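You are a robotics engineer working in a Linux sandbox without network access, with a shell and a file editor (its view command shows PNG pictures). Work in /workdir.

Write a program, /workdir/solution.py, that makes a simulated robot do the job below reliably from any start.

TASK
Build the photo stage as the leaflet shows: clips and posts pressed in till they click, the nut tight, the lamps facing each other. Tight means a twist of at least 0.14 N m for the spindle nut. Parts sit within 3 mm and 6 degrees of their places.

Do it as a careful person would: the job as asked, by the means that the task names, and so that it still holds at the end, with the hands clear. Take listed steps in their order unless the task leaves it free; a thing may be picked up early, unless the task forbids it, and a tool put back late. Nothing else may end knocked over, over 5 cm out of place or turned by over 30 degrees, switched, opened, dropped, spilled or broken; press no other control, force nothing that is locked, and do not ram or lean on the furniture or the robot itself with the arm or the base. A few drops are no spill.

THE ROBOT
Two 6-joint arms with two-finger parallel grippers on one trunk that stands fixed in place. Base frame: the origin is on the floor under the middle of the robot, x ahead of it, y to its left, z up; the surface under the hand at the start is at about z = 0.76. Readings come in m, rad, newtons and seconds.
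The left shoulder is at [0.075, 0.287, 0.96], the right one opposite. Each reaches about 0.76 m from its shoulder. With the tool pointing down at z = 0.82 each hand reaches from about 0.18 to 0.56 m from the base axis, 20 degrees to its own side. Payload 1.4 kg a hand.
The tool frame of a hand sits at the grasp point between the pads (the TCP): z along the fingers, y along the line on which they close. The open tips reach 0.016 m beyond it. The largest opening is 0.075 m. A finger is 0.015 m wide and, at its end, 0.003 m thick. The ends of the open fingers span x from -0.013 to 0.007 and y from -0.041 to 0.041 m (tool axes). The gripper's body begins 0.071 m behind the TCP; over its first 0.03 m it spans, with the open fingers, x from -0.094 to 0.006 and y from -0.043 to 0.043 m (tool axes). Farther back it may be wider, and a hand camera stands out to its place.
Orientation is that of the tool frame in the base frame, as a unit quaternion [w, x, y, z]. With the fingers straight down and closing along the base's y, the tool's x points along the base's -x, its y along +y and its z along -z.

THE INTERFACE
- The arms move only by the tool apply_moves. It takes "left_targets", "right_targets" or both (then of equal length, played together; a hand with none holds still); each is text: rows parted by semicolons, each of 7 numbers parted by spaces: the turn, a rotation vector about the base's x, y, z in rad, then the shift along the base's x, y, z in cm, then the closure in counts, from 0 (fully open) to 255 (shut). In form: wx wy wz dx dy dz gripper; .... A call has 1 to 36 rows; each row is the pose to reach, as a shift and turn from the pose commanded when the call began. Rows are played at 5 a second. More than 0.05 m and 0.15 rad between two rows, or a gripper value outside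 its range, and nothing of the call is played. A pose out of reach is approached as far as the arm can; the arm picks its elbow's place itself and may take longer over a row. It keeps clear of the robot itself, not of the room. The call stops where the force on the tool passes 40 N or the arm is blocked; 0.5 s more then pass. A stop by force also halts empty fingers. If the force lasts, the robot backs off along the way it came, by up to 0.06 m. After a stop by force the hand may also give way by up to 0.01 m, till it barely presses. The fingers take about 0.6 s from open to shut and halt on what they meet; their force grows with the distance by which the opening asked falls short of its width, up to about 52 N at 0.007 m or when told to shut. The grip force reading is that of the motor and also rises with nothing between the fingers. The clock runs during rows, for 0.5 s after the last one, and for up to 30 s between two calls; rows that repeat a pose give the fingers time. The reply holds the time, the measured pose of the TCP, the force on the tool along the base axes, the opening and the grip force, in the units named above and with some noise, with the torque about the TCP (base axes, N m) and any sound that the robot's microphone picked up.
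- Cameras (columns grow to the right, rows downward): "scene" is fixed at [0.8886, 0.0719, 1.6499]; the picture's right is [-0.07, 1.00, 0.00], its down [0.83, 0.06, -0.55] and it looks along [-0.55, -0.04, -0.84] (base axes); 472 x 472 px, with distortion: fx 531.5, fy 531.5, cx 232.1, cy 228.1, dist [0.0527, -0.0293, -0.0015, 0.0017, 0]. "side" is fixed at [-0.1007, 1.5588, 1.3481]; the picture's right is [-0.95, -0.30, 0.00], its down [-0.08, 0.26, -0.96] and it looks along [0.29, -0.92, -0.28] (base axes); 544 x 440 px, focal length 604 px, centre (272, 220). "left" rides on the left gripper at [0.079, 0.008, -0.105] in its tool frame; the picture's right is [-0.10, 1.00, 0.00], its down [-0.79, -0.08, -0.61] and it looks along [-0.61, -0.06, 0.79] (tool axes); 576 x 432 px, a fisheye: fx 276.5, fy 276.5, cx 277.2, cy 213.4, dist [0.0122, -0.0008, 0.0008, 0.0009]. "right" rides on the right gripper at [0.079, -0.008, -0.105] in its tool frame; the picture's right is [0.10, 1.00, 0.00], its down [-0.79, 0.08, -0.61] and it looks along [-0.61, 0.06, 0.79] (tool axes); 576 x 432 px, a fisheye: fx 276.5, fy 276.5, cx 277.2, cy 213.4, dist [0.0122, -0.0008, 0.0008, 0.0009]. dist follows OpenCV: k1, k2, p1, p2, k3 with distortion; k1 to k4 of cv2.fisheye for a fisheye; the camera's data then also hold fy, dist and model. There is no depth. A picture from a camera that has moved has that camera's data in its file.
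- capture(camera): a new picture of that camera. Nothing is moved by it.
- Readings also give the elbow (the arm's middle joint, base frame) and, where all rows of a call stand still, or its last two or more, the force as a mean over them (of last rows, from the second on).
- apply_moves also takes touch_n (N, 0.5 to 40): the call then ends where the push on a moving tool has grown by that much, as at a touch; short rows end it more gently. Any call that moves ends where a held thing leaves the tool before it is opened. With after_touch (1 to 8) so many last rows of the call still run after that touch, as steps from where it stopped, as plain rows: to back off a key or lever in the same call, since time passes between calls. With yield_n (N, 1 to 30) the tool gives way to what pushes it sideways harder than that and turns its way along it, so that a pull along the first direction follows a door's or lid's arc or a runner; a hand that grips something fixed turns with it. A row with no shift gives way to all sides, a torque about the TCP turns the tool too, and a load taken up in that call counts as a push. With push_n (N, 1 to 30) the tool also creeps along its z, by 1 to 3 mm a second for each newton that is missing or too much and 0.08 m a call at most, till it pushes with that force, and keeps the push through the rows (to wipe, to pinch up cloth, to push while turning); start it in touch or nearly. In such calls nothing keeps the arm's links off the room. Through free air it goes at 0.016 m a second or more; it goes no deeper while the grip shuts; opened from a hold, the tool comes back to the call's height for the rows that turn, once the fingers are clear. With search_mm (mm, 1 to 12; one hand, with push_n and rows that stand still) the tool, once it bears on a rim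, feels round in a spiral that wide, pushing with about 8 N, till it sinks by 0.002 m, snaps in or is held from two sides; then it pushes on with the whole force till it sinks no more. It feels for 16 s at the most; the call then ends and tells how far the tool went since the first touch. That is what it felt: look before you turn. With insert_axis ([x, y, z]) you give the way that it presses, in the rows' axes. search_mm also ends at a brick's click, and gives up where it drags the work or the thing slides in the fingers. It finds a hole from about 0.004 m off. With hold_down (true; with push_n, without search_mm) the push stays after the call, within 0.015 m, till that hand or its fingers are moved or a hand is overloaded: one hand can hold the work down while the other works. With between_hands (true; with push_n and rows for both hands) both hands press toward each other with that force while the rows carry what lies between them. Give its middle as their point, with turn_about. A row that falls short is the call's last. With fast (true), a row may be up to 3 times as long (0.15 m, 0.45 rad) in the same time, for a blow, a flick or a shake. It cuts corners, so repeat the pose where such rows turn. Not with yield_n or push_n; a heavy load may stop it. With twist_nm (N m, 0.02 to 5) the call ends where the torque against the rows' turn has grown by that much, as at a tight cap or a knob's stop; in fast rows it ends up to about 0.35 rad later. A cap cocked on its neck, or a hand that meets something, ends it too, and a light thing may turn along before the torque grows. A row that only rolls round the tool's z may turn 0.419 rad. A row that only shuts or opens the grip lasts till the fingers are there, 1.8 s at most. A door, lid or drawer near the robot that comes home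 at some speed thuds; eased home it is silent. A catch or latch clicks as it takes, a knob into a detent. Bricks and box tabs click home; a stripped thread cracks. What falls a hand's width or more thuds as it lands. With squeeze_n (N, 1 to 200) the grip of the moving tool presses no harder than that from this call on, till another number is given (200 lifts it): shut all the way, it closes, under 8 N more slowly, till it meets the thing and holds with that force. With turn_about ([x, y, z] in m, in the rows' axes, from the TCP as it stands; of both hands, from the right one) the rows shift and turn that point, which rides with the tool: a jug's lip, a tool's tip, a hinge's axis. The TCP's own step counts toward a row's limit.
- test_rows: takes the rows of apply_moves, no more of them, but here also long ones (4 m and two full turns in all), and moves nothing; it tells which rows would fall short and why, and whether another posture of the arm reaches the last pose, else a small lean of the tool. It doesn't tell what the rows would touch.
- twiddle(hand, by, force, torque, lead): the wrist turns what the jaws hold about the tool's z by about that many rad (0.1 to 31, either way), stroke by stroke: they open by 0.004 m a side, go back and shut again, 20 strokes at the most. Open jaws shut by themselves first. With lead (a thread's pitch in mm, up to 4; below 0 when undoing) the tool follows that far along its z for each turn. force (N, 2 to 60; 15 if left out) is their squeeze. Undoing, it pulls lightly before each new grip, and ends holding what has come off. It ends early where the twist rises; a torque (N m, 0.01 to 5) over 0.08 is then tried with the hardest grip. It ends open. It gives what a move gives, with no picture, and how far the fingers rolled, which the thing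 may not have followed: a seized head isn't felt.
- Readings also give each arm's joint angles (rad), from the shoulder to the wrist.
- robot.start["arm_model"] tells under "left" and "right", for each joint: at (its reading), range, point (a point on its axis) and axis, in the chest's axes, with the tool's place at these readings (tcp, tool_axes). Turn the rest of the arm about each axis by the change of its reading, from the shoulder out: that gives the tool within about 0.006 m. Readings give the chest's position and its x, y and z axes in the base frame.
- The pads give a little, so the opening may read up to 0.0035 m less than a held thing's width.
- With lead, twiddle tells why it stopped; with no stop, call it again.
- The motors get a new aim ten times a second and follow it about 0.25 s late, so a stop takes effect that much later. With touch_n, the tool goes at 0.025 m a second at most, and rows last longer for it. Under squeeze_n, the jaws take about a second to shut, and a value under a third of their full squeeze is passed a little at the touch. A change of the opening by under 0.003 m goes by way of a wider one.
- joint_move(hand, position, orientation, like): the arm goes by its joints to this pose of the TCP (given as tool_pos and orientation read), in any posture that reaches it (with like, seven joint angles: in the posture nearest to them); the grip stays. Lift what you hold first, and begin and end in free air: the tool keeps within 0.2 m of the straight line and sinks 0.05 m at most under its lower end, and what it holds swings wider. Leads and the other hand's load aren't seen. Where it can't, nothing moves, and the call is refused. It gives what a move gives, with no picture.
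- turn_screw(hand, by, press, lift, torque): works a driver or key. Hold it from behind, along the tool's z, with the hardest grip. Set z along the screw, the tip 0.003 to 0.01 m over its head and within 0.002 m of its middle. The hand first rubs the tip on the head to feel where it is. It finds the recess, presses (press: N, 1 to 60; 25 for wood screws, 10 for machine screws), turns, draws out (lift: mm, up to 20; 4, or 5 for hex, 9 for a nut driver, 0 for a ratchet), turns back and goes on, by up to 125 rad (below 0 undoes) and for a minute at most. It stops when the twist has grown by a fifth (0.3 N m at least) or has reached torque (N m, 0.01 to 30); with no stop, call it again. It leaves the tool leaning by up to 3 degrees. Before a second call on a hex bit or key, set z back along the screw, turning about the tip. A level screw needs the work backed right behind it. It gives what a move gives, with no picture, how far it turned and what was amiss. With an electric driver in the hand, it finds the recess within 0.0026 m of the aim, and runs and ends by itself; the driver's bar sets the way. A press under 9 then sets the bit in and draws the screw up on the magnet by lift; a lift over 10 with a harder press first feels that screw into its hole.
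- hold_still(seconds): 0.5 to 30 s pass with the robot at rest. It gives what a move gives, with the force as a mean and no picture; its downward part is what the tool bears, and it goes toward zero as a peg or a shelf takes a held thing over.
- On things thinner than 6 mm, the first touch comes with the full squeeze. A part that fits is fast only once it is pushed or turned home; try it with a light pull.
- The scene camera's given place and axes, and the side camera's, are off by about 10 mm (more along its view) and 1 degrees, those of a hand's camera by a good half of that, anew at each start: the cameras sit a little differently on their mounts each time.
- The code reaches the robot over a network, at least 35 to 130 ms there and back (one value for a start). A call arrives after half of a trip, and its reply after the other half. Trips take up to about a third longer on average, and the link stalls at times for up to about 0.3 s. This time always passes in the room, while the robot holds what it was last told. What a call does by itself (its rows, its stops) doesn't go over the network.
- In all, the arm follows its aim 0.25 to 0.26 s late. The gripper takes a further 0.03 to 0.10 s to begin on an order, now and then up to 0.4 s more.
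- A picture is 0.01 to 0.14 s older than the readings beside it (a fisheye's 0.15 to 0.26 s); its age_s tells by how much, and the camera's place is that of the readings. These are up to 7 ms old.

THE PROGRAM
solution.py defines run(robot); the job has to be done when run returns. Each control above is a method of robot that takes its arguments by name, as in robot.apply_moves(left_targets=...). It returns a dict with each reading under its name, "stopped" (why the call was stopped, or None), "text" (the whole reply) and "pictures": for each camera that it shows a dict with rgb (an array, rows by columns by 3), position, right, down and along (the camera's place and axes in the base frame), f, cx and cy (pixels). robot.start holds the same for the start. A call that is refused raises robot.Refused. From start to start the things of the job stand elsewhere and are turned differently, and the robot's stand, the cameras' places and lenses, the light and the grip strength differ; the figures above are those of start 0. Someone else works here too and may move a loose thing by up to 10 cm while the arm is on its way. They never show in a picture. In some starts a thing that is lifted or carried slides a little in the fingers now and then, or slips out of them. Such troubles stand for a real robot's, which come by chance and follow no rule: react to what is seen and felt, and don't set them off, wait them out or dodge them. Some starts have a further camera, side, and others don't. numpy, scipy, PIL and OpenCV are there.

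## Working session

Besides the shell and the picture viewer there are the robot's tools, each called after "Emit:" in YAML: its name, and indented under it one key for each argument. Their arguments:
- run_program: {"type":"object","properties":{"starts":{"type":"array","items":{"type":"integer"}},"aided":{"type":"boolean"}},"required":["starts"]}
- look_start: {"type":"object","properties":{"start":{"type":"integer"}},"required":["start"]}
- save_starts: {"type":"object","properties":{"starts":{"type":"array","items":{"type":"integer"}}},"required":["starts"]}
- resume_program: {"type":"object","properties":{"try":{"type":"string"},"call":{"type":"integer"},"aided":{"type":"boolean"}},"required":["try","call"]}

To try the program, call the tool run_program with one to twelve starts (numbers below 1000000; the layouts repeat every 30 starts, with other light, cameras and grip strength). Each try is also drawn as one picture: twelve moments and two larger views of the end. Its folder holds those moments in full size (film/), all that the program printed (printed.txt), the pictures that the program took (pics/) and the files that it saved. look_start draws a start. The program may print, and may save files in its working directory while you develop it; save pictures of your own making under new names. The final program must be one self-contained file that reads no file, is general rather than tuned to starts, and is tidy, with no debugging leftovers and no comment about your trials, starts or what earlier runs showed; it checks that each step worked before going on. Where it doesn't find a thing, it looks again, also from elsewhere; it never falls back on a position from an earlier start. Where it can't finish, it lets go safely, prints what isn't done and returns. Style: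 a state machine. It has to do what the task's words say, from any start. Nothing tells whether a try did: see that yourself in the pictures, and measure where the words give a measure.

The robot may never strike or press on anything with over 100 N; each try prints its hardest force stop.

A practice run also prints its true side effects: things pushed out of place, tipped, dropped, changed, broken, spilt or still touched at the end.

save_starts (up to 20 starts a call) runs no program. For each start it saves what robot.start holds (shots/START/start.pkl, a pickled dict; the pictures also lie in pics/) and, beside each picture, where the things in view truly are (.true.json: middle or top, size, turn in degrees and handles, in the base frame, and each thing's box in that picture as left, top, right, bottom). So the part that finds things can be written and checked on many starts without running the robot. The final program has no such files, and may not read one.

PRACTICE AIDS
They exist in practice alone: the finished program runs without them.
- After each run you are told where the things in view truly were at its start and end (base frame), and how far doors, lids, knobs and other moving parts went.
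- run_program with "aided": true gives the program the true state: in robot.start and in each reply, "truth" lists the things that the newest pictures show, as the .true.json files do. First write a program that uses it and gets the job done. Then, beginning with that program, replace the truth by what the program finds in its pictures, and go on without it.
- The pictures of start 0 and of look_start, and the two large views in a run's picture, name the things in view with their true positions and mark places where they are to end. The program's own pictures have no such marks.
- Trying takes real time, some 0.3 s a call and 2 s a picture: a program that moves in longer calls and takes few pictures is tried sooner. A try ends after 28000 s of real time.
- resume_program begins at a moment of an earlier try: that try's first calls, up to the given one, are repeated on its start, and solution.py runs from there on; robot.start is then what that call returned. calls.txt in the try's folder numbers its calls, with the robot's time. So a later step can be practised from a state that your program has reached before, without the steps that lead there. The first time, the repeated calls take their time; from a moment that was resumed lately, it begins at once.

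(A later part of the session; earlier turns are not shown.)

Emit:
run_program:
  starts: [24,8,11,12,19,26,29,13,16,21]
  aided: true

```text
start 24: the program ran to its end; ended at 2501 s after 1290 calls; force stops 0; side effects: none; picture: runs/014_start24/film.png
truly, at the start (base frame, m): stage base middle [0.56, 0.006, 0.795], turned -135.0 degrees; bearing ring middle [0.744, 0.109, 0.771], turned -159.0 degrees; white platter middle [0.596, 0.288, 0.774], turned -133.0 degrees; red plinth middle [0.475, 0.146, 0.782], turned 50.0 degrees; green backdrop middle [0.764, 0.216, 0.826], turned -45.0 degrees; lamp head middle [0.378, 0.157, 0.782], turned -145.0 degrees; orange filter middle [0.358, -0.161, 0.791], turned -135.0 degrees; lamp head middle [0.243, -0.131, 0.784], turned -146.0 degrees; blue filter middle [0.403, -0.116, 0.791], turned -135.0 degrees; spindle nut middle [0.31, 0.096, 0.766], turned 75.0 degrees; yellow card clip middle [0.486, -0.235, 0.777], turned -179.0 degrees; yellow card clip middle [0.465, -0.304, 0.777], turned 80.0 degrees; lamp post middle [0.475, -0.153, 0.811], turned -135.0 degrees; lamp post middle [0.45, -0.178, 0.811], turned -135.0 degrees; left cross screw middle [0.221, -0.453, 0.777], turned -129.0 degrees; right cross screw middle [0.206, -0.471, 0.777], turned -129.0 degrees
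truly, at the end (base frame, m): stage base middle [0.56, 0.006, 0.795], turned -135.0 degrees; bearing ring middle [0.552, 0.015, 0.793], turned 99.0 degrees; white platter middle [0.551, 0.015, 0.806], turned 116.0 degrees; red plinth middle [0.551, 0.015, 0.819], turned 52.0 degrees; green backdrop middle [0.607, -0.04, 0.854], turned -135.0 degrees; lamp head middle [0.599, 0.109, 0.866], turned -137.0 degrees; orange filter middle [0.589, 0.101, 0.877], turned -136.0 degrees; lamp head middle [0.458, -0.033, 0.866], turned 44.0 degrees; blue filter middle [0.468, -0.024, 0.877], turned -136.0 degrees; spindle nut middle [0.552, 0.015, 0.821], turned 121.0 degrees; yellow card clip middle [0.567, -0.08, 0.794], turned -135.0 degrees; yellow card clip middle [0.646, -0.001, 0.794], turned 46.0 degrees; lamp post middle [0.458, -0.033, 0.818], turned -151.0 degrees; lamp post middle [0.599, 0.109, 0.818], turned -150.0 degrees; left cross screw middle [0.221, -0.453, 0.777], turned -129.0 degrees; right cross screw middle [0.206, -0.471, 0.777], turned -129.0 degrees
truly, parts that move: calliper slide slides from 0 (shut) to 100 (open) mm: -0 at the start, -0 to -0 on the way, -0 at the end
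bearing ring 604; platter 680; spindle nut 1372; plinth 1442; left clip 1579; right clip 1639; left post 1720; right post 1816; left lamp: the lamp is not the way round that it seemed
left lamp: the lamp is not the way round that it seemed
left lamp: the left hand did not get the lamp
left lamp 2085; right lamp 2185; orange filter 2261; blue filter: the left hand did not get the blue
blue filter 2343; backdrop 2474; undone [] calls 1290 t 2501 wall 5502

start 8: the program ran to its end; ended at 1944 s after 933 calls; force stops 0; side effects: none; picture: runs/014_start8/film.png
truly, at the start (base frame, m): stage base middle [0.492, 0.2, 0.795], turned -90.0 degrees; bearing ring middle [0.571, 0.37, 0.771], turned -35.0 degrees; white platter middle [0.309, 0.398, 0.774], turned 153.0 degrees; red plinth middle [0.367, 0.011, 0.782], turned -64.0 degrees; green backdrop middle [0.487, 0.493, 0.826], turned 0.0 degrees; lamp head middle [0.28, 0.045, 0.784], turned -169.0 degrees; orange filter middle [0.467, -0.061, 0.791], turned -90.0 degrees; lamp head middle [0.253, 0.224, 0.781], turned 160.0 degrees; blue filter middle [0.467, 0.003, 0.791], turned -90.0 degrees; spindle nut middle [0.275, -0.025, 0.772], turned -83.0 degrees; yellow card clip middle [0.606, -0.052, 0.771], turned 89.0 degrees; yellow card clip middle [0.638, -0.001, 0.777], turned 26.0 degrees; lamp post middle [0.544, 0.028, 0.811], turned -90.0 degrees; lamp post middle [0.544, -0.008, 0.811], turned -90.0 degrees; grey kit board middle [0.432, 0.2, 0.771], turned -90.0 degrees; screw test block middle [0.58, -0.4, 0.77], turned -84.0 degrees
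truly, at the end (base frame, m): stage base middle [0.492, 0.2, 0.795], turned -90.0 degrees; white platter middle [0.48, 0.2, 0.806], turned 52.0 degrees; red plinth middle [0.48, 0.2, 0.819], turned -172.0 degrees; green backdrop middle [0.558, 0.2, 0.854], turned -90.0 degrees; lamp head middle [0.447, 0.1, 0.866], turned 91.0 degrees; orange filter middle [0.446, 0.286, 0.877], turned -90.0 degrees; lamp head middle [0.447, 0.3, 0.866], turned -90.0 degrees; blue filter middle [0.446, 0.113, 0.877], turned -89.0 degrees; spindle nut middle [0.48, 0.2, 0.821], turned 33.0 degrees; yellow card clip middle [0.558, 0.256, 0.794], turned 89.0 degrees; yellow card clip middle [0.558, 0.144, 0.794], turned -90.0 degrees; lamp post middle [0.447, 0.3, 0.818], turned -122.0 degrees; lamp post middle [0.447, 0.1, 0.818], turned -91.0 degrees; screw test block middle [0.58, -0.4, 0.77], turned -84.0 degrees; vernier calliper middle [0.519, 0.652, 0.763], turned -90.0 degrees; grey kit board middle [0.432, 0.2, 0.771], turned -90.0 degrees
truly, parts that move: calliper slide slides from 0 (shut) to 100 (open) mm: -0 at the start, -0 to -0 on the way, -0 at the end
bearing ring 276; platter 345; spindle nut 840; plinth 906; left clip 1067; right clip: out of reach of the left hand
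right clip 1270; left post 1378; right post 1437; left lamp 1554; right lamp 1648; orange filter 1738; blue filter 1818; backdrop 1915; undone [] calls 933 t 1944 wall 4313

start 11: the program ran to its end; ended at 1781 s after 850 calls; force stops 0; side effects: none; picture: runs/014_start11/film.png
truly, at the start (base frame, m): stage base middle [0.492, 0.1, 0.795], turned -90.0 degrees; bearing ring middle [0.509, 0.334, 0.771], turned -95.0 degrees; white platter middle [0.401, 0.302, 0.774], turned -177.0 degrees; red plinth middle [0.274, 0.121, 0.782], turned -119.0 degrees; green backdrop middle [0.487, 0.393, 0.826], turned 0.0 degrees; lamp head middle [0.327, -0.08, 0.784], turned -123.0 degrees; orange filter middle [0.467, -0.161, 0.791], turned -90.0 degrees; lamp head middle [0.454, -0.278, 0.778], turned -118.0 degrees; blue filter middle [0.467, -0.097, 0.791], turned -90.0 degrees; spindle nut middle [0.348, 0.054, 0.772], turned -47.0 degrees; yellow card clip middle [0.607, -0.015, 0.777], turned 53.0 degrees; yellow card clip middle [0.609, -0.094, 0.777], turned -3.0 degrees; lamp post middle [0.544, -0.072, 0.811], turned -90.0 degrees; lamp post middle [0.544, -0.108, 0.811], turned -90.0 degrees; grey kit board middle [0.432, 0.1, 0.771], turned -90.0 degrees; magnetic bit handle middle [0.594, -0.385, 0.771], turned 1.0 degrees
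truly, at the end (base frame, m): stage base middle [0.492, 0.1, 0.795], turned -90.0 degrees; white platter middle [0.48, 0.1, 0.806], turned 45.0 degrees; red plinth middle [0.48, 0.1, 0.819], turned 60.0 degrees; green backdrop middle [0.558, 0.1, 0.854], turned -90.0 degrees; lamp head middle [0.447, 0.0, 0.866], turned 90.0 degrees; orange filter middle [0.447, 0.186, 0.877], turned -89.0 degrees; lamp head middle [0.447, 0.2, 0.866], turned -89.0 degrees; blue filter middle [0.446, 0.013, 0.877], turned -90.0 degrees; spindle nut middle [0.48, 0.1, 0.821], turned -177.0 degrees; yellow card clip middle [0.558, 0.156, 0.794], turned 90.0 degrees; yellow card clip middle [0.558, 0.044, 0.794], turned 91.0 degrees; lamp post middle [0.447, 0.2, 0.818], turned -121.0 degrees; lamp post middle [0.447, 0.0, 0.818], turned -120.0 degrees; vernier calliper middle [0.519, 0.552, 0.763], turned -90.0 degrees; calliper slide middle [0.531, 0.599, 0.764], slid to -0.0 (shut 0.0, open 0.1); screw test block middle [0.58, -0.5, 0.77], turned -84.0 degrees
truly, parts that move: calliper slide slides from 0 (shut) to 100 (open) mm: -0 at the start, -0 to -0 on the way, -0 at the end
bearing ring: the ring is not where it was
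bearing ring 313; platter 374; spindle nut 786; plinth 854; left clip 1017; right clip 1133; left post 1230; right post 1294; left lamp 1410; right lamp 1488; orange filter 1578; blue filter 1657; backdrop 1750; undone [] calls 850 t 1781 wall 4085

start 12: the program ran to its end; ended at 1756 s after 856 calls; force stops 0; side effects: none; picture: runs/014_start12/film.png
truly, at the start (base frame, m): stage base middle [0.492, 0.05, 0.795], turned -90.0 degrees; bearing ring middle [0.578, 0.282, 0.771], turned 45.0 degrees; white platter middle [0.328, 0.26, 0.774], turned -98.0 degrees; red plinth middle [0.276, -0.229, 0.782], turned -126.0 degrees; green backdrop middle [0.487, 0.343, 0.826], turned 0.0 degrees; lamp head middle [0.299, 0.112, 0.784], turned -105.0 degrees; orange filter middle [0.467, -0.209, 0.791], turned -90.0 degrees; lamp head middle [0.437, -0.264, 0.784], turned -131.0 degrees; blue filter middle [0.467, -0.145, 0.791], turned -90.0 degrees; spindle nut middle [0.346, -0.062, 0.772], turned -151.0 degrees; yellow card clip middle [0.587, -0.199, 0.783], turned -55.0 degrees; yellow card clip middle [0.59, -0.13, 0.783], turned 45.0 degrees; lamp post middle [0.544, -0.122, 0.811], turned -90.0 degrees; lamp post middle [0.544, -0.158, 0.811], turned -90.0 degrees; grey kit board middle [0.432, 0.05, 0.771], turned -90.0 degrees; cross screwdriver middle [0.604, -0.335, 0.771], turned 3.0 degrees
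truly, at the end (base frame, m): stage base middle [0.492, 0.05, 0.795], turned -90.0 degrees; bearing ring middle [0.48, 0.051, 0.793], turned -30.0 degrees; white platter middle [0.48, 0.051, 0.806], turned -113.0 degrees; red plinth middle [0.48, 0.052, 0.819], turned -80.0 degrees; green backdrop middle [0.558, 0.051, 0.854], turned -90.0 degrees; lamp head middle [0.447, -0.05, 0.866], turned 90.0 degrees; orange filter middle [0.447, 0.137, 0.877], turned -89.0 degrees; lamp head middle [0.447, 0.151, 0.866], turned -89.0 degrees; blue filter middle [0.446, -0.037, 0.877], turned -90.0 degrees; spindle nut middle [0.48, 0.05, 0.821], turned -31.0 degrees; yellow card clip middle [0.558, -0.006, 0.794], turned -91.0 degrees; yellow card clip middle [0.558, 0.106, 0.794], turned -90.0 degrees; lamp post middle [0.447, 0.151, 0.818], turned -16.0 degrees; lamp post middle [0.447, -0.049, 0.818], turned -151.0 degrees; vernier calliper middle [0.519, 0.502, 0.763], turned -90.0 degrees; calliper slide middle [0.531, 0.549, 0.764], slid to -0.0 (shut 0.0, open 0.1)
truly, parts that move: calliper slide slides from 0 (shut) to 100 (open) mm: -0 at the start, -0 to -0 on the way, -0 at the end
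bearing ring 319; platter 398; spindle nut 830; plinth 899; left clip 1048; right clip 1112; left post 1201; right post 1266; left lamp 1340; right lamp 1422; orange filter 1524; blue filter 1604; backdrop 1720; undone [] calls 856 t 1756 wall 3931

start 19: the program ran to its end; ended at 2202 s after 1087 calls; force stops 0; side effects: test block was pushed out of place; picture: runs/014_start19/film.png
truly, at the start (base frame, m): stage base middle [0.442, 0.05, 0.795], turned -90.0 degrees; bearing ring middle [0.508, 0.255, 0.771], turned 149.0 degrees; white platter middle [0.24, 0.276, 0.774], turned -164.0 degrees; red plinth middle [0.305, -0.326, 0.776], turned 85.0 degrees; green backdrop middle [0.437, 0.343, 0.826], turned 0.0 degrees; lamp head middle [0.227, -0.052, 0.784], turned -153.0 degrees; orange filter middle [0.417, -0.211, 0.791], turned -90.0 degrees; lamp head middle [0.274, -0.133, 0.784], turned 58.0 degrees; blue filter middle [0.417, -0.147, 0.791], turned -90.0 degrees; spindle nut middle [0.224, 0.1, 0.772], turned 60.0 degrees; yellow card clip middle [0.583, -0.065, 0.777], turned 133.0 degrees; yellow card clip middle [0.539, -0.126, 0.783], turned -20.0 degrees; lamp post middle [0.494, -0.122, 0.811], turned -90.0 degrees; lamp post middle [0.494, -0.158, 0.811], turned -90.0 degrees; grey kit board middle [0.382, 0.05, 0.771], turned -90.0 degrees; cross screwdriver middle [0.554, -0.335, 0.771], turned 3.0 degrees
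truly, at the end (base frame, m): stage base middle [0.442, 0.05, 0.795], turned -90.0 degrees; bearing ring middle [0.43, 0.05, 0.793], turned 93.0 degrees; white platter middle [0.431, 0.05, 0.807], turned -167.0 degrees; red plinth middle [0.43, 0.05, 0.82], turned 162.0 degrees; green backdrop middle [0.508, 0.05, 0.854], turned -90.0 degrees; lamp head middle [0.397, 0.15, 0.866], turned -91.0 degrees; orange filter middle [0.397, 0.137, 0.877], turned -90.0 degrees; lamp head middle [0.4, -0.092, 0.79], turned 96.0 degrees; blue filter middle [0.417, -0.148, 0.791], turned -90.0 degrees; spindle nut middle [0.43, 0.05, 0.821], turned 115.0 degrees; yellow card clip middle [0.508, 0.106, 0.794], turned 89.0 degrees; yellow card clip middle [0.508, -0.006, 0.794], turned -91.0 degrees; lamp post middle [0.397, -0.05, 0.818], turned 33.0 degrees; lamp post middle [0.397, 0.15, 0.818], turned -164.0 degrees; vernier calliper middle [0.469, 0.502, 0.763], turned -90.0 degrees; calliper slide middle [0.481, 0.549, 0.764], slid to -0.0 (shut 0.0, open 0.1)
truly, parts that move: calliper slide slides from 0 (shut) to 100 (open) mm: -0 at the start, -0 to -0 on the way, -0 at the end
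bearing ring 260; platter 325; spindle nut 721; plinth 794; left clip 866; right clip 930; left post 1029; right post 1130; left lamp: the right hand did not get the lamp
left lamp: the lamp is not where it was
left lamp: the right hand did not get the lamp
left lamp: the lamp is not where it was
left lamp: no way to bring the left lamp to its place
left lamp: no way to bring the left lamp to its place
left lamp: the right hand was stopped on its way
left lamp 1563; right lamp: the lamp is not where it was
right lamp: the left hand did not get the lamp
right lamp: the left hand did not get the lamp
right lamp: the left hand did not get the lamp
right lamp: the left hand did not get the lamp
right lamp: the left hand did not get the lamp
right lamp: the left hand did not get the lamp
right lamp: the left hand did not get the lamp
right lamp: the left hand did not get the lamp
SKIPPED right lamp
SKIPPED blue filter
orange filter 2099; backdrop 2187; undone ['right lamp', 'blue filter'] calls 1087 t 2202 wall 5314

start 26: the program ran to its end; ended at 1763 s after 879 calls; force stops 0; side effects: none; picture: runs/014_start26/film.png
truly, at the start (base frame, m): stage base middle [0.492, 0.15, 0.795], turned -90.0 degrees; bearing ring middle [0.593, 0.341, 0.771], turned -123.0 degrees; white platter middle [0.387, 0.355, 0.774], turned -90.0 degrees; red plinth middle [0.257, -0.041, 0.78], turned -85.0 degrees; green backdrop middle [0.487, 0.443, 0.826], turned 0.0 degrees; lamp head middle [0.274, 0.256, 0.784], turned 70.0 degrees; orange filter middle [0.467, -0.111, 0.791], turned -90.0 degrees; lamp head middle [0.355, -0.001, 0.784], turned 74.0 degrees; blue filter middle [0.467, -0.047, 0.791], turned -90.0 degrees; spindle nut middle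 [0.254, 0.039, 0.766], turned -81.0 degrees; yellow card clip middle [0.631, 0.019, 0.772], turned 42.0 degrees; yellow card clip middle [0.619, -0.109, 0.777], turned -74.0 degrees; lamp post middle [0.544, -0.022, 0.811], turned -90.0 degrees; lamp post middle [0.544, -0.058, 0.811], turned -90.0 degrees; grey kit board middle [0.432, 0.15, 0.771], turned -90.0 degrees; pry bar cover plate middle [0.641, 0.162, 0.768], turned -92.0 degrees
truly, at the end (base frame, m): stage base middle [0.492, 0.15, 0.795], turned -90.0 degrees; bearing ring middle [0.481, 0.15, 0.793], turned -169.0 degrees; white platter middle [0.48, 0.15, 0.806], turned -178.0 degrees; red plinth middle [0.48, 0.151, 0.819], turned 28.0 degrees; green backdrop middle [0.561, 0.149, 0.854], turned -90.0 degrees; lamp head middle [0.447, 0.25, 0.866], turned -90.0 degrees; orange filter middle [0.447, 0.237, 0.877], turned -89.0 degrees; lamp head middle [0.447, 0.05, 0.866], turned 89.0 degrees; blue filter middle [0.446, 0.063, 0.877], turned -91.0 degrees; spindle nut middle [0.48, 0.15, 0.821], turned -4.0 degrees; yellow card clip middle [0.558, 0.206, 0.794], turned 90.0 degrees; yellow card clip middle [0.558, 0.094, 0.794], turned 90.0 degrees; lamp post middle [0.447, 0.25, 0.818], turned -123.0 degrees; lamp post middle [0.447, 0.05, 0.818], turned -44.0 degrees; screw test block middle [0.58, -0.45, 0.77], turned -84.0 degrees; vernier calliper middle [0.519, 0.602, 0.763], turned -90.0 degrees
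truly, parts that move: calliper slide slides from 0 (shut) to 100 (open) mm: -0 at the start, -0 to -0 on the way, -0 at the end
bearing ring 287; platter 355; spindle nut: the nut has left the left hand
spindle nut 855; plinth 934; left clip 1085; right clip 1193; left post 1286; right post 1337; left lamp 1407; right lamp 1466; orange filter 1550; blue filter 1637; backdrop 1723; backdrop 1756; undone [] calls 879 t 1763 wall 4082

start 29: the program ran to its end; ended at 1722 s after 857 calls; force stops 0; side effects: none; picture: runs/014_start29/film.png
truly, at the start (base frame, m): stage base middle [0.492, 0.15, 0.795], turned -90.0 degrees; bearing ring middle [0.574, 0.35, 0.771], turned -14.0 degrees; white platter middle [0.304, 0.298, 0.774], turned 117.0 degrees; red plinth middle [0.28, -0.047, 0.782], turned 52.0 degrees; green backdrop middle [0.487, 0.443, 0.826], turned 0.0 degrees; lamp head middle [0.281, -0.215, 0.778], turned 38.0 degrees; orange filter middle [0.467, -0.111, 0.791], turned -90.0 degrees; lamp head middle [0.334, -0.132, 0.784], turned 62.0 degrees; blue filter middle [0.467, -0.047, 0.791], turned -90.0 degrees; spindle nut middle [0.287, 0.081, 0.772], turned 103.0 degrees; yellow card clip middle [0.58, -0.1, 0.783], turned -78.0 degrees; yellow card clip middle [0.611, -0.02, 0.777], turned 75.0 degrees; lamp post middle [0.544, -0.022, 0.811], turned -90.0 degrees; lamp post middle [0.544, -0.058, 0.811], turned -90.0 degrees; cross screwdriver middle [0.604, -0.235, 0.771], turned 3.0 degrees; grey kit board middle [0.432, 0.15, 0.771], turned -90.0 degrees
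truly, at the end (base frame, m): stage base middle [0.492, 0.15, 0.795], turned -90.0 degrees; bearing ring middle [0.48, 0.15, 0.793], turned -47.0 degrees; white platter middle [0.48, 0.151, 0.806], turned 180.0 degrees; red plinth middle [0.48, 0.151, 0.819], turned -173.0 degrees; green backdrop middle [0.558, 0.149, 0.854], turned -90.0 degrees; lamp head middle [0.447, 0.05, 0.866], turned 88.0 degrees; orange filter middle [0.448, 0.237, 0.877], turned -89.0 degrees; lamp head middle [0.447, 0.25, 0.866], turned -89.0 degrees; blue filter middle [0.449, 0.063, 0.877], turned -92.0 degrees; spindle nut middle [0.48, 0.15, 0.821], turned -123.0 degrees; yellow card clip middle [0.558, 0.206, 0.794], turned 90.0 degrees; yellow card clip middle [0.558, 0.094, 0.794], turned 90.0 degrees; lamp post middle [0.447, 0.25, 0.818], turned -18.0 degrees; lamp post middle [0.447, 0.05, 0.818], turned -108.0 degrees; screw test block middle [0.58, -0.45, 0.77], turned -84.0 degrees; vernier calliper middle [0.518, 0.602, 0.763], turned -90.0 degrees
truly, parts that move: calliper slide slides from 0 (shut) to 100 (open) mm: -0 at the start, -0 to -0 on the way, -0 at the end
bearing ring 277; platter 345; spindle nut 758; plinth 828; left clip 947; right clip 1082; left post 1171; right post 1241; left lamp 1336; right lamp 1422; orange filter 1509; blue filter 1595; backdrop 1692; undone [] calls 857 t 1722 wall 3852

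start 13: the program ran to its end; ended at 3710 s after 2065 calls; force stops 0; side effects: none; picture: runs/014_start13/film.png
truly, at the start (base frame, m): stage base middle [0.392, 0.05, 0.795], turned -90.0 degrees; bearing ring middle [0.412, 0.225, 0.771], turned -50.0 degrees; white platter middle [0.204, 0.285, 0.774], turned 174.0 degrees; red plinth middle [0.253, -0.069, 0.782], turned 141.0 degrees; green backdrop middle [0.387, 0.343, 0.826], turned 0.0 degrees; lamp head middle [0.238, -0.288, 0.781], turned -178.0 degrees; orange filter middle [0.367, -0.211, 0.791], turned -90.0 degrees; lamp head middle [0.217, -0.161, 0.784], turned -66.0 degrees; blue filter middle [0.367, -0.147, 0.791], turned -90.0 degrees; spindle nut middle [0.226, 0.023, 0.772], turned -25.0 degrees; yellow card clip middle [0.528, -0.215, 0.77], turned -63.0 degrees; yellow card clip middle [0.512, -0.177, 0.777], turned 94.0 degrees; lamp post middle [0.444, -0.122, 0.811], turned -90.0 degrees; lamp post middle [0.444, -0.158, 0.811], turned -90.0 degrees; grey kit board middle [0.332, 0.05, 0.771], turned -90.0 degrees; cross screwdriver middle [0.504, -0.335, 0.771], turned 3.0 degrees
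truly, at the end (base frame, m): stage base middle [0.396, -0.048, 0.795], turned -85.0 degrees; bearing ring middle [0.384, -0.049, 0.793], turned -59.0 degrees; white platter middle [0.384, -0.05, 0.806], turned -86.0 degrees; red plinth middle [0.403, -0.054, 0.832], turned 37.0 degrees; green backdrop middle [0.383, 0.273, 0.826], turned 1.0 degrees; lamp head middle [0.542, -0.125, 0.778], turned 87.0 degrees; orange filter middle [0.37, -0.282, 0.791], turned -89.0 degrees; lamp head middle [0.386, 0.038, 0.806], turned -102.0 degrees; blue filter middle [0.369, -0.22, 0.791], turned -89.0 degrees; yellow card clip middle [0.457, 0.013, 0.794], turned -85.0 degrees; yellow card clip middle [0.466, -0.099, 0.794], turned 95.0 degrees; lamp post middle [0.359, -0.152, 0.818], turned 113.0 degrees; lamp post middle [0.343, 0.048, 0.818], turned -136.0 degrees; magnetic bit handle middle [0.494, -0.435, 0.771], turned 1.0 degrees; flat screwdriver middle [0.509, -0.385, 0.771], turned -2.0 degrees; cross screwdriver middle [0.503, -0.351, 0.771], turned 1.0 degrees
truly, parts that move: calliper slide slides from 0 (shut) to 100 (open) mm: -0 at the start, -0 to -0 on the way, -0 at the end
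bearing ring 271; platter: the left hand was stopped on its way
platter 377; spindle nut 803; plinth 878; left clip: the left hand did not get the clip
left clip 1046; right clip 1121; left post 1215; right post 1288; left lamp: the left lamp does not go into its seat
left lamp: out of reach of the left hand
left lamp: the left hand was stopped on its way
left lamp: the lamp is not where it was
left lamp: the base is not to be seen
left lamp: the base is not to be seen
left lamp: the base is not to be seen
left lamp: the base is not to be seen
left lamp: out of reach of the right hand
left lamp: the right hand was stopped on its way
left lamp: the right hand was stopped on its way
left lamp: the right hand was stopped on its way
SKIPPED left lamp
SKIPPED orange filter
right lamp: the lamp is not where it was
right lamp: the right hand did not get the lamp
right lamp: the right hand did not get the lamp
right lamp: the right hand did not get the lamp
right lamp: the right lamp does not go into its seat
right lamp: the right lamp does not go into its seat
right lamp: the right lamp does not go into its seat
TIME
undone ['left lamp', 'right lamp', 'orange filter', 'blue filter', 'backdrop'] calls 2064 t 3710 wall 8348

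start 16: the program ran to its end; ended at 1745 s after 894 calls; force stops 0; side effects: none; picture: runs/014_start16/film.png
truly, at the start (base frame, m): stage base middle [0.492, 0.2, 0.795], turned -90.0 degrees; bearing ring middle [0.59, 0.415, 0.771], turned 123.0 degrees; white platter middle [0.311, 0.421, 0.774], turned -162.0 degrees; red plinth middle [0.31, 0.176, 0.782], turned -157.0 degrees; green backdrop middle [0.487, 0.493, 0.826], turned 0.0 degrees; lamp head middle [0.258, 0.274, 0.782], turned -139.0 degrees; orange filter middle [0.467, -0.061, 0.791], turned -90.0 degrees; lamp head middle [0.278, 0.013, 0.784], turned 157.0 degrees; blue filter middle [0.467, 0.003, 0.791], turned -90.0 degrees; spindle nut middle [0.373, 0.077, 0.772], turned -103.0 degrees; yellow card clip middle [0.611, 0.168, 0.777], turned 99.0 degrees; yellow card clip middle [0.638, -0.084, 0.777], turned -113.0 degrees; lamp post middle [0.544, 0.028, 0.811], turned -90.0 degrees; lamp post middle [0.544, -0.008, 0.811], turned -90.0 degrees; grey kit board middle [0.432, 0.2, 0.771], turned -90.0 degrees; screw test block middle [0.58, -0.4, 0.77], turned -84.0 degrees
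truly, at the end (base frame, m): stage base middle [0.492, 0.2, 0.795], turned -90.0 degrees; white platter middle [0.48, 0.2, 0.806], turned 139.0 degrees; red plinth middle [0.48, 0.2, 0.819], turned -170.0 degrees; green backdrop middle [0.558, 0.2, 0.854], turned -90.0 degrees; lamp head middle [0.447, 0.3, 0.866], turned -90.0 degrees; orange filter middle [0.447, 0.287, 0.877], turned -89.0 degrees; lamp head middle [0.447, 0.1, 0.866], turned 89.0 degrees; blue filter middle [0.447, 0.112, 0.877], turned -91.0 degrees; spindle nut middle [0.48, 0.2, 0.821], turned 68.0 degrees; yellow card clip middle [0.558, 0.144, 0.794], turned 90.0 degrees; yellow card clip middle [0.558, 0.256, 0.794], turned -90.0 degrees; lamp post middle [0.447, 0.3, 0.818], turned 30.0 degrees; lamp post middle [0.447, 0.1, 0.818], turned -47.0 degrees; screw test block middle [0.58, -0.4, 0.77], turned -84.0 degrees; vernier calliper middle [0.519, 0.652, 0.763], turned -90.0 degrees; grey kit board middle [0.432, 0.2, 0.771], turned -90.0 degrees
bearing ring 280; platter 354; spindle nut 765; plinth 824; left clip 958; right clip 1023; left post 1105; right post 1175; left lamp 1249; right lamp 1349; orange filter 1434; blue filter 1506; backdrop: the right hand did not get the backdrop
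backdrop 1716; undone [] calls 894 t 1745 wall 3978

start 21: the program ran to its end; ended at 1977 s after 1040 calls; force stops 0; side effects: none; picture: runs/014_start21/film.png
truly, at the start (base frame, m): stage base middle [0.492, 0.15, 0.795], turned -90.0 degrees; bearing ring middle [0.564, 0.392, 0.771], turned 179.0 degrees; white platter middle [0.387, 0.355, 0.774], turned -90.0 degrees; red plinth middle [0.342, 0.159, 0.782], turned 22.0 degrees; green backdrop middle [0.487, 0.443, 0.826], turned 0.0 degrees; lamp head middle [0.384, -0.068, 0.784], turned -18.0 degrees; orange filter middle [0.467, -0.111, 0.791], turned -90.0 degrees; lamp head middle [0.303, -0.114, 0.784], turned 46.0 degrees; blue filter middle [0.467, -0.047, 0.791], turned -90.0 degrees; spindle nut middle [0.312, 0.236, 0.772], turned 141.0 degrees; yellow card clip middle [0.609, -0.132, 0.777], turned 29.0 degrees; yellow card clip middle [0.602, -0.027, 0.777], turned 23.0 degrees; lamp post middle [0.544, -0.022, 0.811], turned -90.0 degrees; lamp post middle [0.544, -0.058, 0.811], turned -90.0 degrees; grey kit board middle [0.432, 0.15, 0.771], turned -90.0 degrees; screw test block middle [0.58, -0.45, 0.77], turned -84.0 degrees
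truly, at the end (base frame, m): stage base middle [0.493, 0.15, 0.795], turned -90.0 degrees; white platter middle [0.48, 0.151, 0.806], turned -62.0 degrees; red plinth middle [0.48, 0.151, 0.819], turned 20.0 degrees; green backdrop middle [0.558, 0.15, 0.854], turned -90.0 degrees; lamp head middle [0.448, 0.25, 0.866], turned -90.0 degrees; orange filter middle [0.447, 0.237, 0.877], turned -90.0 degrees; lamp head middle [0.447, 0.05, 0.866], turned 91.0 degrees; blue filter middle [0.446, 0.064, 0.877], turned -89.0 degrees; spindle nut middle [0.481, 0.15, 0.821], turned 178.0 degrees; yellow card clip middle [0.559, 0.206, 0.794], turned -90.0 degrees; yellow card clip middle [0.559, 0.094, 0.794], turned -89.0 degrees; lamp post middle [0.448, 0.25, 0.818], turned 43.0 degrees; lamp post middle [0.447, 0.05, 0.818], turned -60.0 degrees; screw test block middle [0.58, -0.45, 0.77], turned -84.0 degrees; magnetic bit handle middle [0.594, -0.335, 0.771], turned 1.0 degrees; vernier calliper middle [0.519, 0.602, 0.763], turned -90.0 degrees
truly, parts that move: calliper slide slides from 0 (shut) to 100 (open) mm: -0 at the start, -0 to -0 on the way, -0 at the end
bearing ring 284; platter 357; spindle nut 749; plinth 804; left clip 929; right clip 1031; left post: the left post does not go into its seat
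left post 1446; right post 1532; left lamp 1603; right lamp 1681; orange filter 1772; blue filter 1861; backdrop 1950; undone [] calls 1040 t 1977 wall 4706
```

```bash
cd /workdir; pkill -f mon.sh; awk 'NR%20==0' /tmp/mon.txt; cat tv.sh; grep -n "TROUBLE\|STOP\|REFUSED" runs/014_start19/trace.txt | cut -c1-200
```

```text
#!/bin/bash
# tv.sh RUN n0 n1 [pattern to drop]
awk -v a=$2 -v b=$3 '$1>=a && $1<=b' /workdir/runs/$1/trace.txt | grep -v "${4:-match\|look \|park\|== \(planning\|choosing\)\|bother\|fault\|examine}" | sed 's/(left,\[[^]]*\],/(L,/; s/(right,\[[^]]*\],/(R,/; s/,\[[-0-9. ]*\])/)/; s/ off deg//; s/  */ /g; s/strain \[0. 0. 0. 0. 0. 0.\]//; s/wall.*//' | cut -c1-${W:-170}
583:550 1155 TROUBLE the right hand did not get the lamp
592:556 1168 TROUBLE the lamp is not where it was
616:579 1227 TROUBLE the right hand did not get the lamp
625:584 1243 TROUBLE the lamp is not where it was
671:623 1321 TROUBLE no way to bring the left lamp to its place
675:623 1321 TROUBLE no way to bring the left lamp to its place
683:627 1357 STOP None ['right hand out of reach, approached as far as the arm can']
684:630 1359 STOP None ['right hand out of reach, approached as far as the arm can']
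686:633 1361 STOP None ['right hand out of reach, approached as far as the arm can']
688:637 1366 STOP None ['right hand out of reach, approached as far as the arm can']
689:640 1368 STOP None ['right hand out of reach, approached as far as the arm can']
692:642 1370 TROUBLE the right hand was stopped on its way
901:796 1682 TROUBLE the lamp is not where it was
967:845 1786 TROUBLE the left hand did not get the lamp
984:864 1820 TROUBLE the left hand did not get the lamp
1000:877 1844 TROUBLE the left hand did not get the lamp
1017:891 1871 TROUBLE the left hand did not get the lamp
1033:910 1899 TROUBLE the left hand did not get the lamp
1049:930 1934 TROUBLE the left hand did not get the lamp
1066:950 1966 TROUBLE the left hand did not get the lamp
1083:969 1996 TROUBLE the left hand did not get the lamp
```

View /workdir/runs/014_start19/film.png

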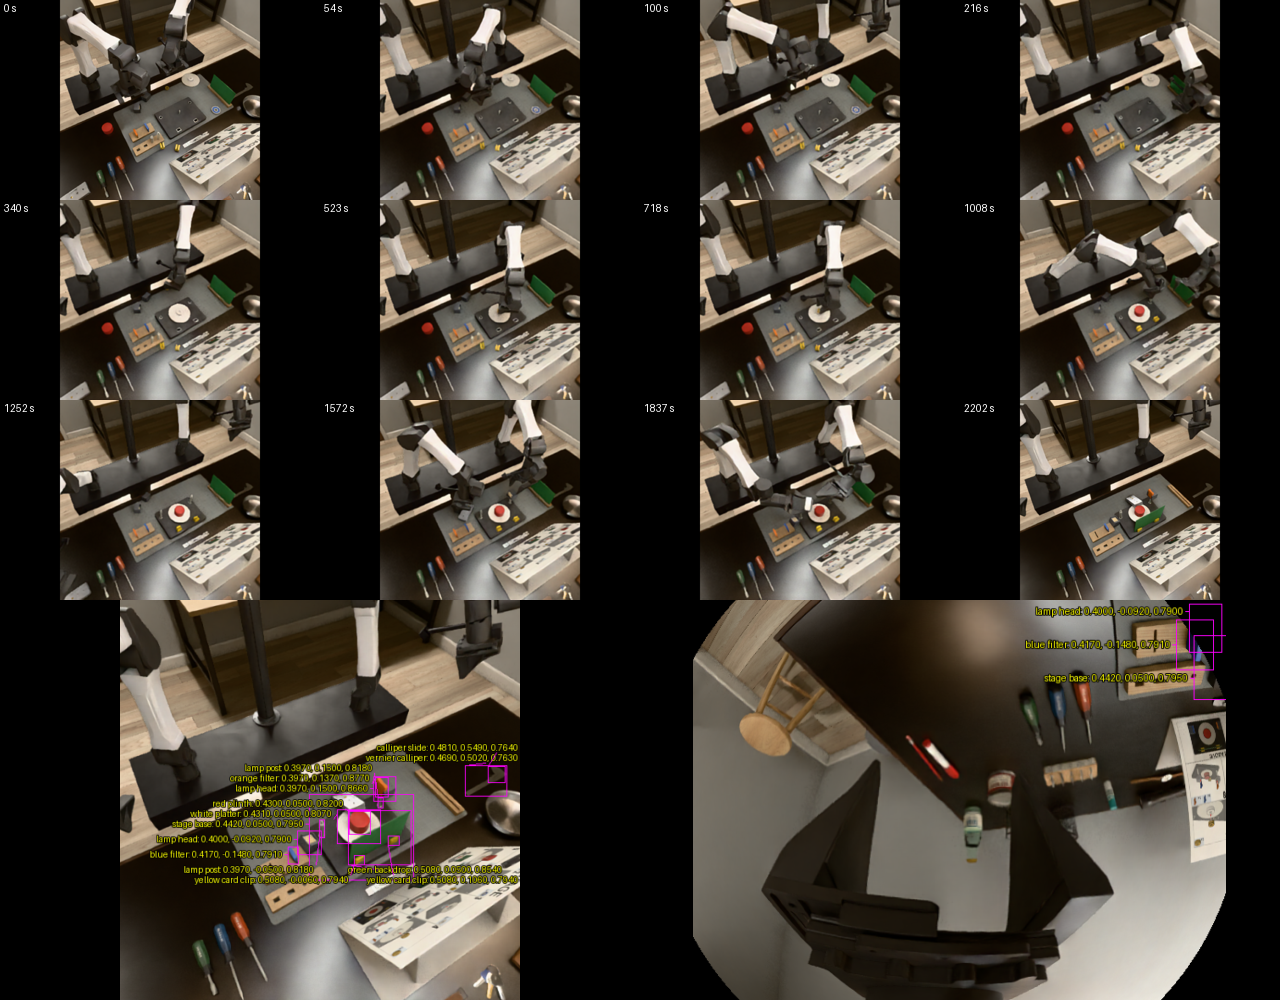

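```bash
cd /workdir; grep "found" runs/014_start19/trace.txt | grep -i "lamp" | cut -c1-200; W=230 ./tv.sh 014_start19 538 700 "look \|park\|== \(planning\|choosing\)\|fault\|examine\|match base\|dip\|push\|aim_at"
```

```text
74 169   found lamp 0.73 [ 0.2665 -0.1384  0.7839] z [ 0. -0.  1.] x [0.5476 0.8367 0.    ]
74 169   found lamp 0.63 [ 0.5032 -0.5831  0.778 ] z [ 0. -0. -1.] x [ 0.1048 -0.9945  0.    ]
568 1188   found lamp 0.60 [ 0.5118 -0.5953  0.7768] z [ 0.0764 -0.0138 -0.997 ] x [ 0.1083 -0.9939  0.022 ]
595 1256   found lamp 0.58 [ 0.5173 -0.5949  0.7752] z [ 0.0862 -0.0969 -0.9916] x [ 0.0712 -0.9921  0.1031]
623 1321   found lamp 0.57 [ 0.1586 -0.0155  0.7806] z [-0.2109  0.0903 -0.9733] x [ 0.9764 -0.028  -0.2141]
676 1456     found lamp 0.67 [ 0.2206 -0.0538  0.7822] z [-0.0097 -0.0361  0.9993] x [-0.9054 -0.4239 -0.0241]
813 1702   found lamp 0.67 [ 0.2901 -0.0803  0.7839] z [ 0.      0.0001 -1.    ] x [-0.5791  0.8152  0.    ]
538 1120 [537] land (right post,(0,0)) -> None | [-0.9 -0.1 0. ] mm [ 0.2 -0.1 12.3]
540 1126 HEARD snap
540 1126 [538] enter (right post) -> True | [-0.9 -0.1 0. ] mm [ 1.1 2.3 -0.1]
540 1126 [540] slide_home (right post) -> True | [-0.9 -0.1 0. ] mm [ 1.1 2.3 -0.1]
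540 1126 [494] insert (right post) -> None | [-0.9 -0.1 0. ] mm [ 1.1 2.3 -0.1]
543 1130 == finishing right post 
543 1130 [543] bother (left lamp,lamp) -> 0.6977 
543 1130 [543] bother (right lamp,lamp) -> 20 
543 1130 [543] bother (left lamp,lamp) -> 20 
543 1130 [543] bother (right lamp,lamp) -> 0.001214 
543 1130 [543] plan ([0.3961 0.1417 0.8485],left lamp,None) -> Plan(Opt(right 0.35 w46 z[ 0.0459 -0.436 -0.8988] at [ 0.5032 -0.5831 0.796 ]), board, Opt(right 1.44 w46 z[ 0.0761 0.4317 -0.8988] at [0.2587 0.0554 0.8018])) 
543 1130 == taking left lamp 
547 1150 match lamp q 0.54 n 112 s 0.42 [ 0.8 0.3 -0.5] [11.7 1.1 -3.6]
547 1150 match lamp loose q 0.59 n 125 s 0.44 [ 1.7 0.4 -0.7] [11.7 0.5 -3.7]
547 1150 [547] mistaken (view#547,lamp) -> False 
549 1154 [548] reach (right) -> 0.02022 | [ 5.5 -179.7 -0.5] mm [ 113.4 -724.7 -53. ] strain [ 0.05 2.25 0. -0.26 0. -0. ]
550 1155 [543] grip (lamp,Opt(right 0.35 w46 z[ 0.0459 -0.436 -0.8988] at [ 0.5032 -0.5831 0.796 ])) RAISED Trouble('the right hand did not get the lamp')
550 1155 TROUBLE the right hand did not get the lamp
550 1155 == retreating left lamp 
552 1158 [552] plan ([0.3963 0.1418 0.8485],left lamp,None) -> Plan(Opt(right 0.55 w46 z[ 0.0451 -0.5229 -0.8512] at [ 0.5098 -0.5829 0.7955]), board, Opt(right 1.44 w46 z[-0.265 0.4589 -0.848 ] at [0.303 0.0244 0.8018])) 
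552 1158 == taking left lamp 
556 1168 match lamp q 0.48 n 104 s 0.37 [ 1.4 0. -0.7] [ 4.8 3. -0.2]
556 1168 match lamp loose q 0.48 n 100 s 0.35 [-0.7 8.4 -0.7] [ 5.6 -4.6 -0.7]
556 1168 [552] grip (lamp,Opt(right 0.55 w46 z[ 0.0451 -0.5229 -0.8512] at [ 0.5098 -0.5829 0.7955])) RAISED Lost('the lamp is not where it was')
556 1168 TROUBLE the lamp is not where it was
556 1168 == retreating left lamp 
556 1168 == seeking left lamp 
568 1188 found lamp 0.60 [ 0.5118 -0.5953 0.7768] z [ 0.0764 -0.0138 -0.997 ] x [ 0.1083 -0.9939 0.022 ]
568 1188 [556] seek (lamp) -> None 
568 1188 [568] plan ([0.3963 0.1418 0.8485],left lamp,None) -> Plan(Opt(right 1.35 w38 z[ 0.568 0.0798 -0.8192] rough at [ 0.5104 -0.595 0.7948]), board, Opt(right 1.21 w38 z[-0.0359 0.5108 -0.859 ] rough at [0.2583 0.0404 0.8018]
568 1188 == taking left lamp 
572 1215 match lamp q 0.70 n 152 s 0.52 [ 0.5 4. -1. ] [-4.3 -6.6 -5.1]
572 1215 match lamp loose q 0.68 n 141 s 0.47 [ 1.3 -0.1 -0.1] [-10.1 -6.9 -3.2]
572 1215 [572] mistaken (view#572,lamp) -> False 
578 1226 [573] reach (right) -> 0.01301 | [ -6.2 179.1 -0.8] mm [ 112.2 -742.7 -56.8] strain [ 0.47 1.17 0.44 0.19 -0.17 0. ]
579 1227 [568] grip (lamp,Opt(right 1.35 w38 z[ 0.568 0.0798 -0.8192] rough at [ 0.5104 -0.595 0.7948])) RAISED Trouble('the right hand did not get the lamp')
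579 1227 TROUBLE the right hand did not get the lamp
579 1227 == retreating left lamp 
581 1230 [581] plan ([0.396 0.1425 0.8485],left lamp,None) -> Plan(Opt(right 1.15 w46 z[ 0.0762 -0.6974 -0.7126] at [ 0.5082 -0.6002 0.7917]), board, Opt(right 1.63 w46 z[ 0.1206 0.6841 -0.7193] at [0.2775 0.22 0.8018])) 
581 1230 == taking left lamp 
584 1243 match lamp q 0.49 n 126 s 0.37 [ 3.3 -0.4 -1.5] [ 8.6 -3.1 1.7]
584 1243 match lamp loose q 0.55 n 126 s 0.44 [ 2.7 -0.8 0.5] [18.5 -8.5 0. ]
584 1243 [581] grip (lamp,Opt(right 1.15 w46 z[ 0.0762 -0.6974 -0.7126] at [ 0.5082 -0.6002 0.7917])) RAISED Lost('the lamp is not where it was')
584 1243 TROUBLE the lamp is not where it was
584 1243 == retreating left lamp 
584 1243 == seeking left lamp 
595 1256 found lamp 0.58 [ 0.5173 -0.5949 0.7752] z [ 0.0862 -0.0969 -0.9916] x [ 0.0712 -0.9921 0.1031]
595 1256 [584] seek (lamp) -> None 
595 1256 [595] plan ([0.396 0.1425 0.8485],left lamp,None) -> Plan(Opt(right 1.53 w52 z[ 0.0996 -0.5649 -0.8192] rough at [ 0.5157 -0.5932 0.7931]), board, Opt(right 1.18 w52 z[ 0.2505 0.4131 -0.8756] rough at [0.289 0.0697 0.8018
595 1256 == taking left lamp 
598 1272 match lamp q 0.43 n 86 s 0.34 [-0.9 1.9 3.4] [ 3. 1.7 -0.7]
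598 1272 match lamp loose q 0.57 n 117 s 0.41 [-3.1 -0.2 1.9] [2.5 6.3 1.8]
598 1272 [598] mistaken (view#598,lamp) -> False 
601 1277 [599] reach (right) -> 0.0001826 | [ -7.3 174.3 -13.3] mm [ 122. -729.6 -54.2] strain [0. 0. 0.04 0. 0. 0. ]
603 1280 [601] close_on (lamp,right,Grasp) -> True width 49.8 of 51.8
603 1280 [595] grip (lamp,Opt(right 1.53 w52 z[ 0.0996 -0.5649 -0.8192] rough at [ 0.5157 -0.5932 0.7931])) -> True 
604 1283 [604] plan ([0.3961 0.1424 0.8485],left lamp,Grasp) -> Plan(Opt(right 0.00 w52 z[ 0.0931 -0.5834 -0.8069] rough at [ 0.5106 -0.5795 0.8207]), board, Opt(right 1.18 w52 z[-0.2345 0.4259 -0.8739] rough at [ 0.3006 -0.0806 0
604 1283 == setting_down left lamp 
609 1301 [606] reach (R,0.003) -> 0.002253 | [174.1 43.7 -1.3] mm [ -96.5 -224.8 -40. ] strain [ 0. 0. -0.9 0. 0.01 0. ]
610 1302 [609] touch_down (right) -> None | [174. 44. -1.3] mm [ -98.1 -224.6 -47.2] strain [ 0. 0. 0.14 -0.19 0. 0. ]
613 1306 [604] put_down (lamp) -> None 
613 1306 == seeking left lamp 
623 1321 found lamp 0.57 [ 0.1586 -0.0155 0.7806] z [-0.2109 0.0903 -0.9733] x [ 0.9764 -0.028 -0.2141]
623 1321 [613] seek (lamp) -> None 
623 1321 [623] plan ([0.396 0.1423 0.8485],left lamp,None) RAISED Trouble('no way to bring the left lamp to its place')
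623 1321 TROUBLE no way to bring the left lamp to its place
623 1321 == retreating left lamp 
623 1321 [623] plan ([0.396 0.1423 0.8485],left lamp,None) RAISED Trouble('no way to bring the left lamp to its place')
623 1321 TROUBLE no way to bring the left lamp to its place
623 1321 == retreating left lamp 
623 1321 == seeking left lamp 
627 1357 STOP None ['right hand out of reach, approached as far as the arm can']
630 1359 STOP None ['right hand out of reach, approached as far as the arm can']
632 1361 [629] back_off (right) -> None 
633 1361 STOP None ['right hand out of reach, approached as far as the arm can']
636 1365 [635] back_off (right) -> None 
637 1366 STOP None ['right hand out of reach, approached as far as the arm can']
640 1368 STOP None ['right hand out of reach, approached as far as the arm can']
642 1370 [639] back_off (right) -> None 
642 1370 [623] seek (lamp) RAISED Trouble('the right hand was stopped on its way')
642 1370 TROUBLE the right hand was stopped on its way
642 1370 == retreating left lamp 
642 1370 == seeking left lamp 
676 1456 [676] find_board ((view#659,view#662,view#665,view#669,view#672,view#676)) -> None 
676 1456 found lamp 0.67 [ 0.2206 -0.0538 0.7822] z [-0.0097 -0.0361 0.9993] x [-0.9054 -0.4239 -0.0241]
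676 1456 [654] find_all ((),((lamp)),1,0.06) -> None 
676 1456 [642] seek (lamp) -> None 
676 1456 [676] plan ([0.396 0.1425 0.8485],left lamp,None) -> Plan(Opt(left 0.34 w46 z[-0.0534 0.0065 -0.9985] at [ 0.2207 -0.0531 0.7642]), seat, Opt(left 0.04 w46 z[-0.0017 -0.0707 -0.9975] at [0.396 0.1425 0.8485])) 
676 1456 == taking left lamp 
679 1492 match lamp q 0.67 n 241 s 0.45 [-0.1 0.7 1. ] [-0.4 -0.5 0.9]
679 1492 match lamp loose q 0.67 n 240 s 0.45 [1.2 1.4 1. ] [-1.1 0.1 1.8]
679 1492 [679] mistaken (view#679,lamp) -> False 
682 1498 [680] reach (left) -> 0.0006756 | [ 1.8 1.2 -62.3] mm [-175.4 -196.1 -83.8] 
684 1500 [682] close_on (lamp,left,Grasp) -> True width 45.5 of 46.0
684 1500 [676] grip (lamp,Opt(left 0.34 w46 z[-0.0534 0.0065 -0.9985] at [ 0.2207 -0.0531 0.7642])) -> True 
685 1503 [685] plan ([0.396 0.1426 0.8485],left lamp,Grasp) -> Plan(Opt(left 0.00 w46 z[-0.0733 0.0114 -0.9972] at [ 0.2201 -0.0526 0.8069]), seat, Opt(left 0.03 w46 z[-0.0017 -0.073 -0.9973] at [0.396 0.1426 0.8485])) 
685 1503 == seating left lamp 
689 1508 match lamp q 0.83 n 328 s 0.63 [-1.1 -1. -0.4] [ 0.2 -0.2 0.4]
689 1508 match lamp loose q 0.83 n 326 s 0.63 [-1.1 -1.1 -0.4] [ 0.2 -0.1 0.4]
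689 1508 [689] mistaken (view#689,lamp) -> False 
689 1508 match post q 1.00 n 10 s 0.80 [-0.2 -0.1 -0. ] [-0.2 0.6 0.4]
689 1508 [687] sight (left lamp,(left)) -> None | [-1.5 -2.7 -0.3] mm [ 2.6 -1.7 33.2]
691 1518 [690] watch (right,left lamp) -> True 
696 1522 match lamp q 0.82 n 324 s 0.62 [-0.2 -0. -0.1] [-0. -0.2 0.1]
696 1522 match lamp loose q 0.83 n 326 s 0.62 [-0.2 -0.1 -0.1] [-0. -0.2 0.1]
696 1522 [696] mistaken (view#696,lamp) -> False 
696 1522 match post q 0.90 n 9 s 0.80 [-0.2 0.1 -0. ] [0.3 0.6 0.3]
698 1523 match lamp q 0.91 n 186 s 0.70 [ 0.4 -0.9 -0.4] [-0.7 1.2 1.5]
698 1523 match lamp loose q 0.88 n 174 s 0.71 [ 0.5 -1.4 -1.3] [-0. 1.8 1.5]
698 1523 [698] mistaken (view#698,lamp) -> False 
698 1523 match post q 0.84 n 75 s 0.63 [0.4 0.3 0. ] [-0.2 0.6 -1. ]
698 1523 [694] sight (left lamp,(left,right)) -> None | [-1.5 -2.8 0.1] mm [ 5. -0.6 26.1]
```

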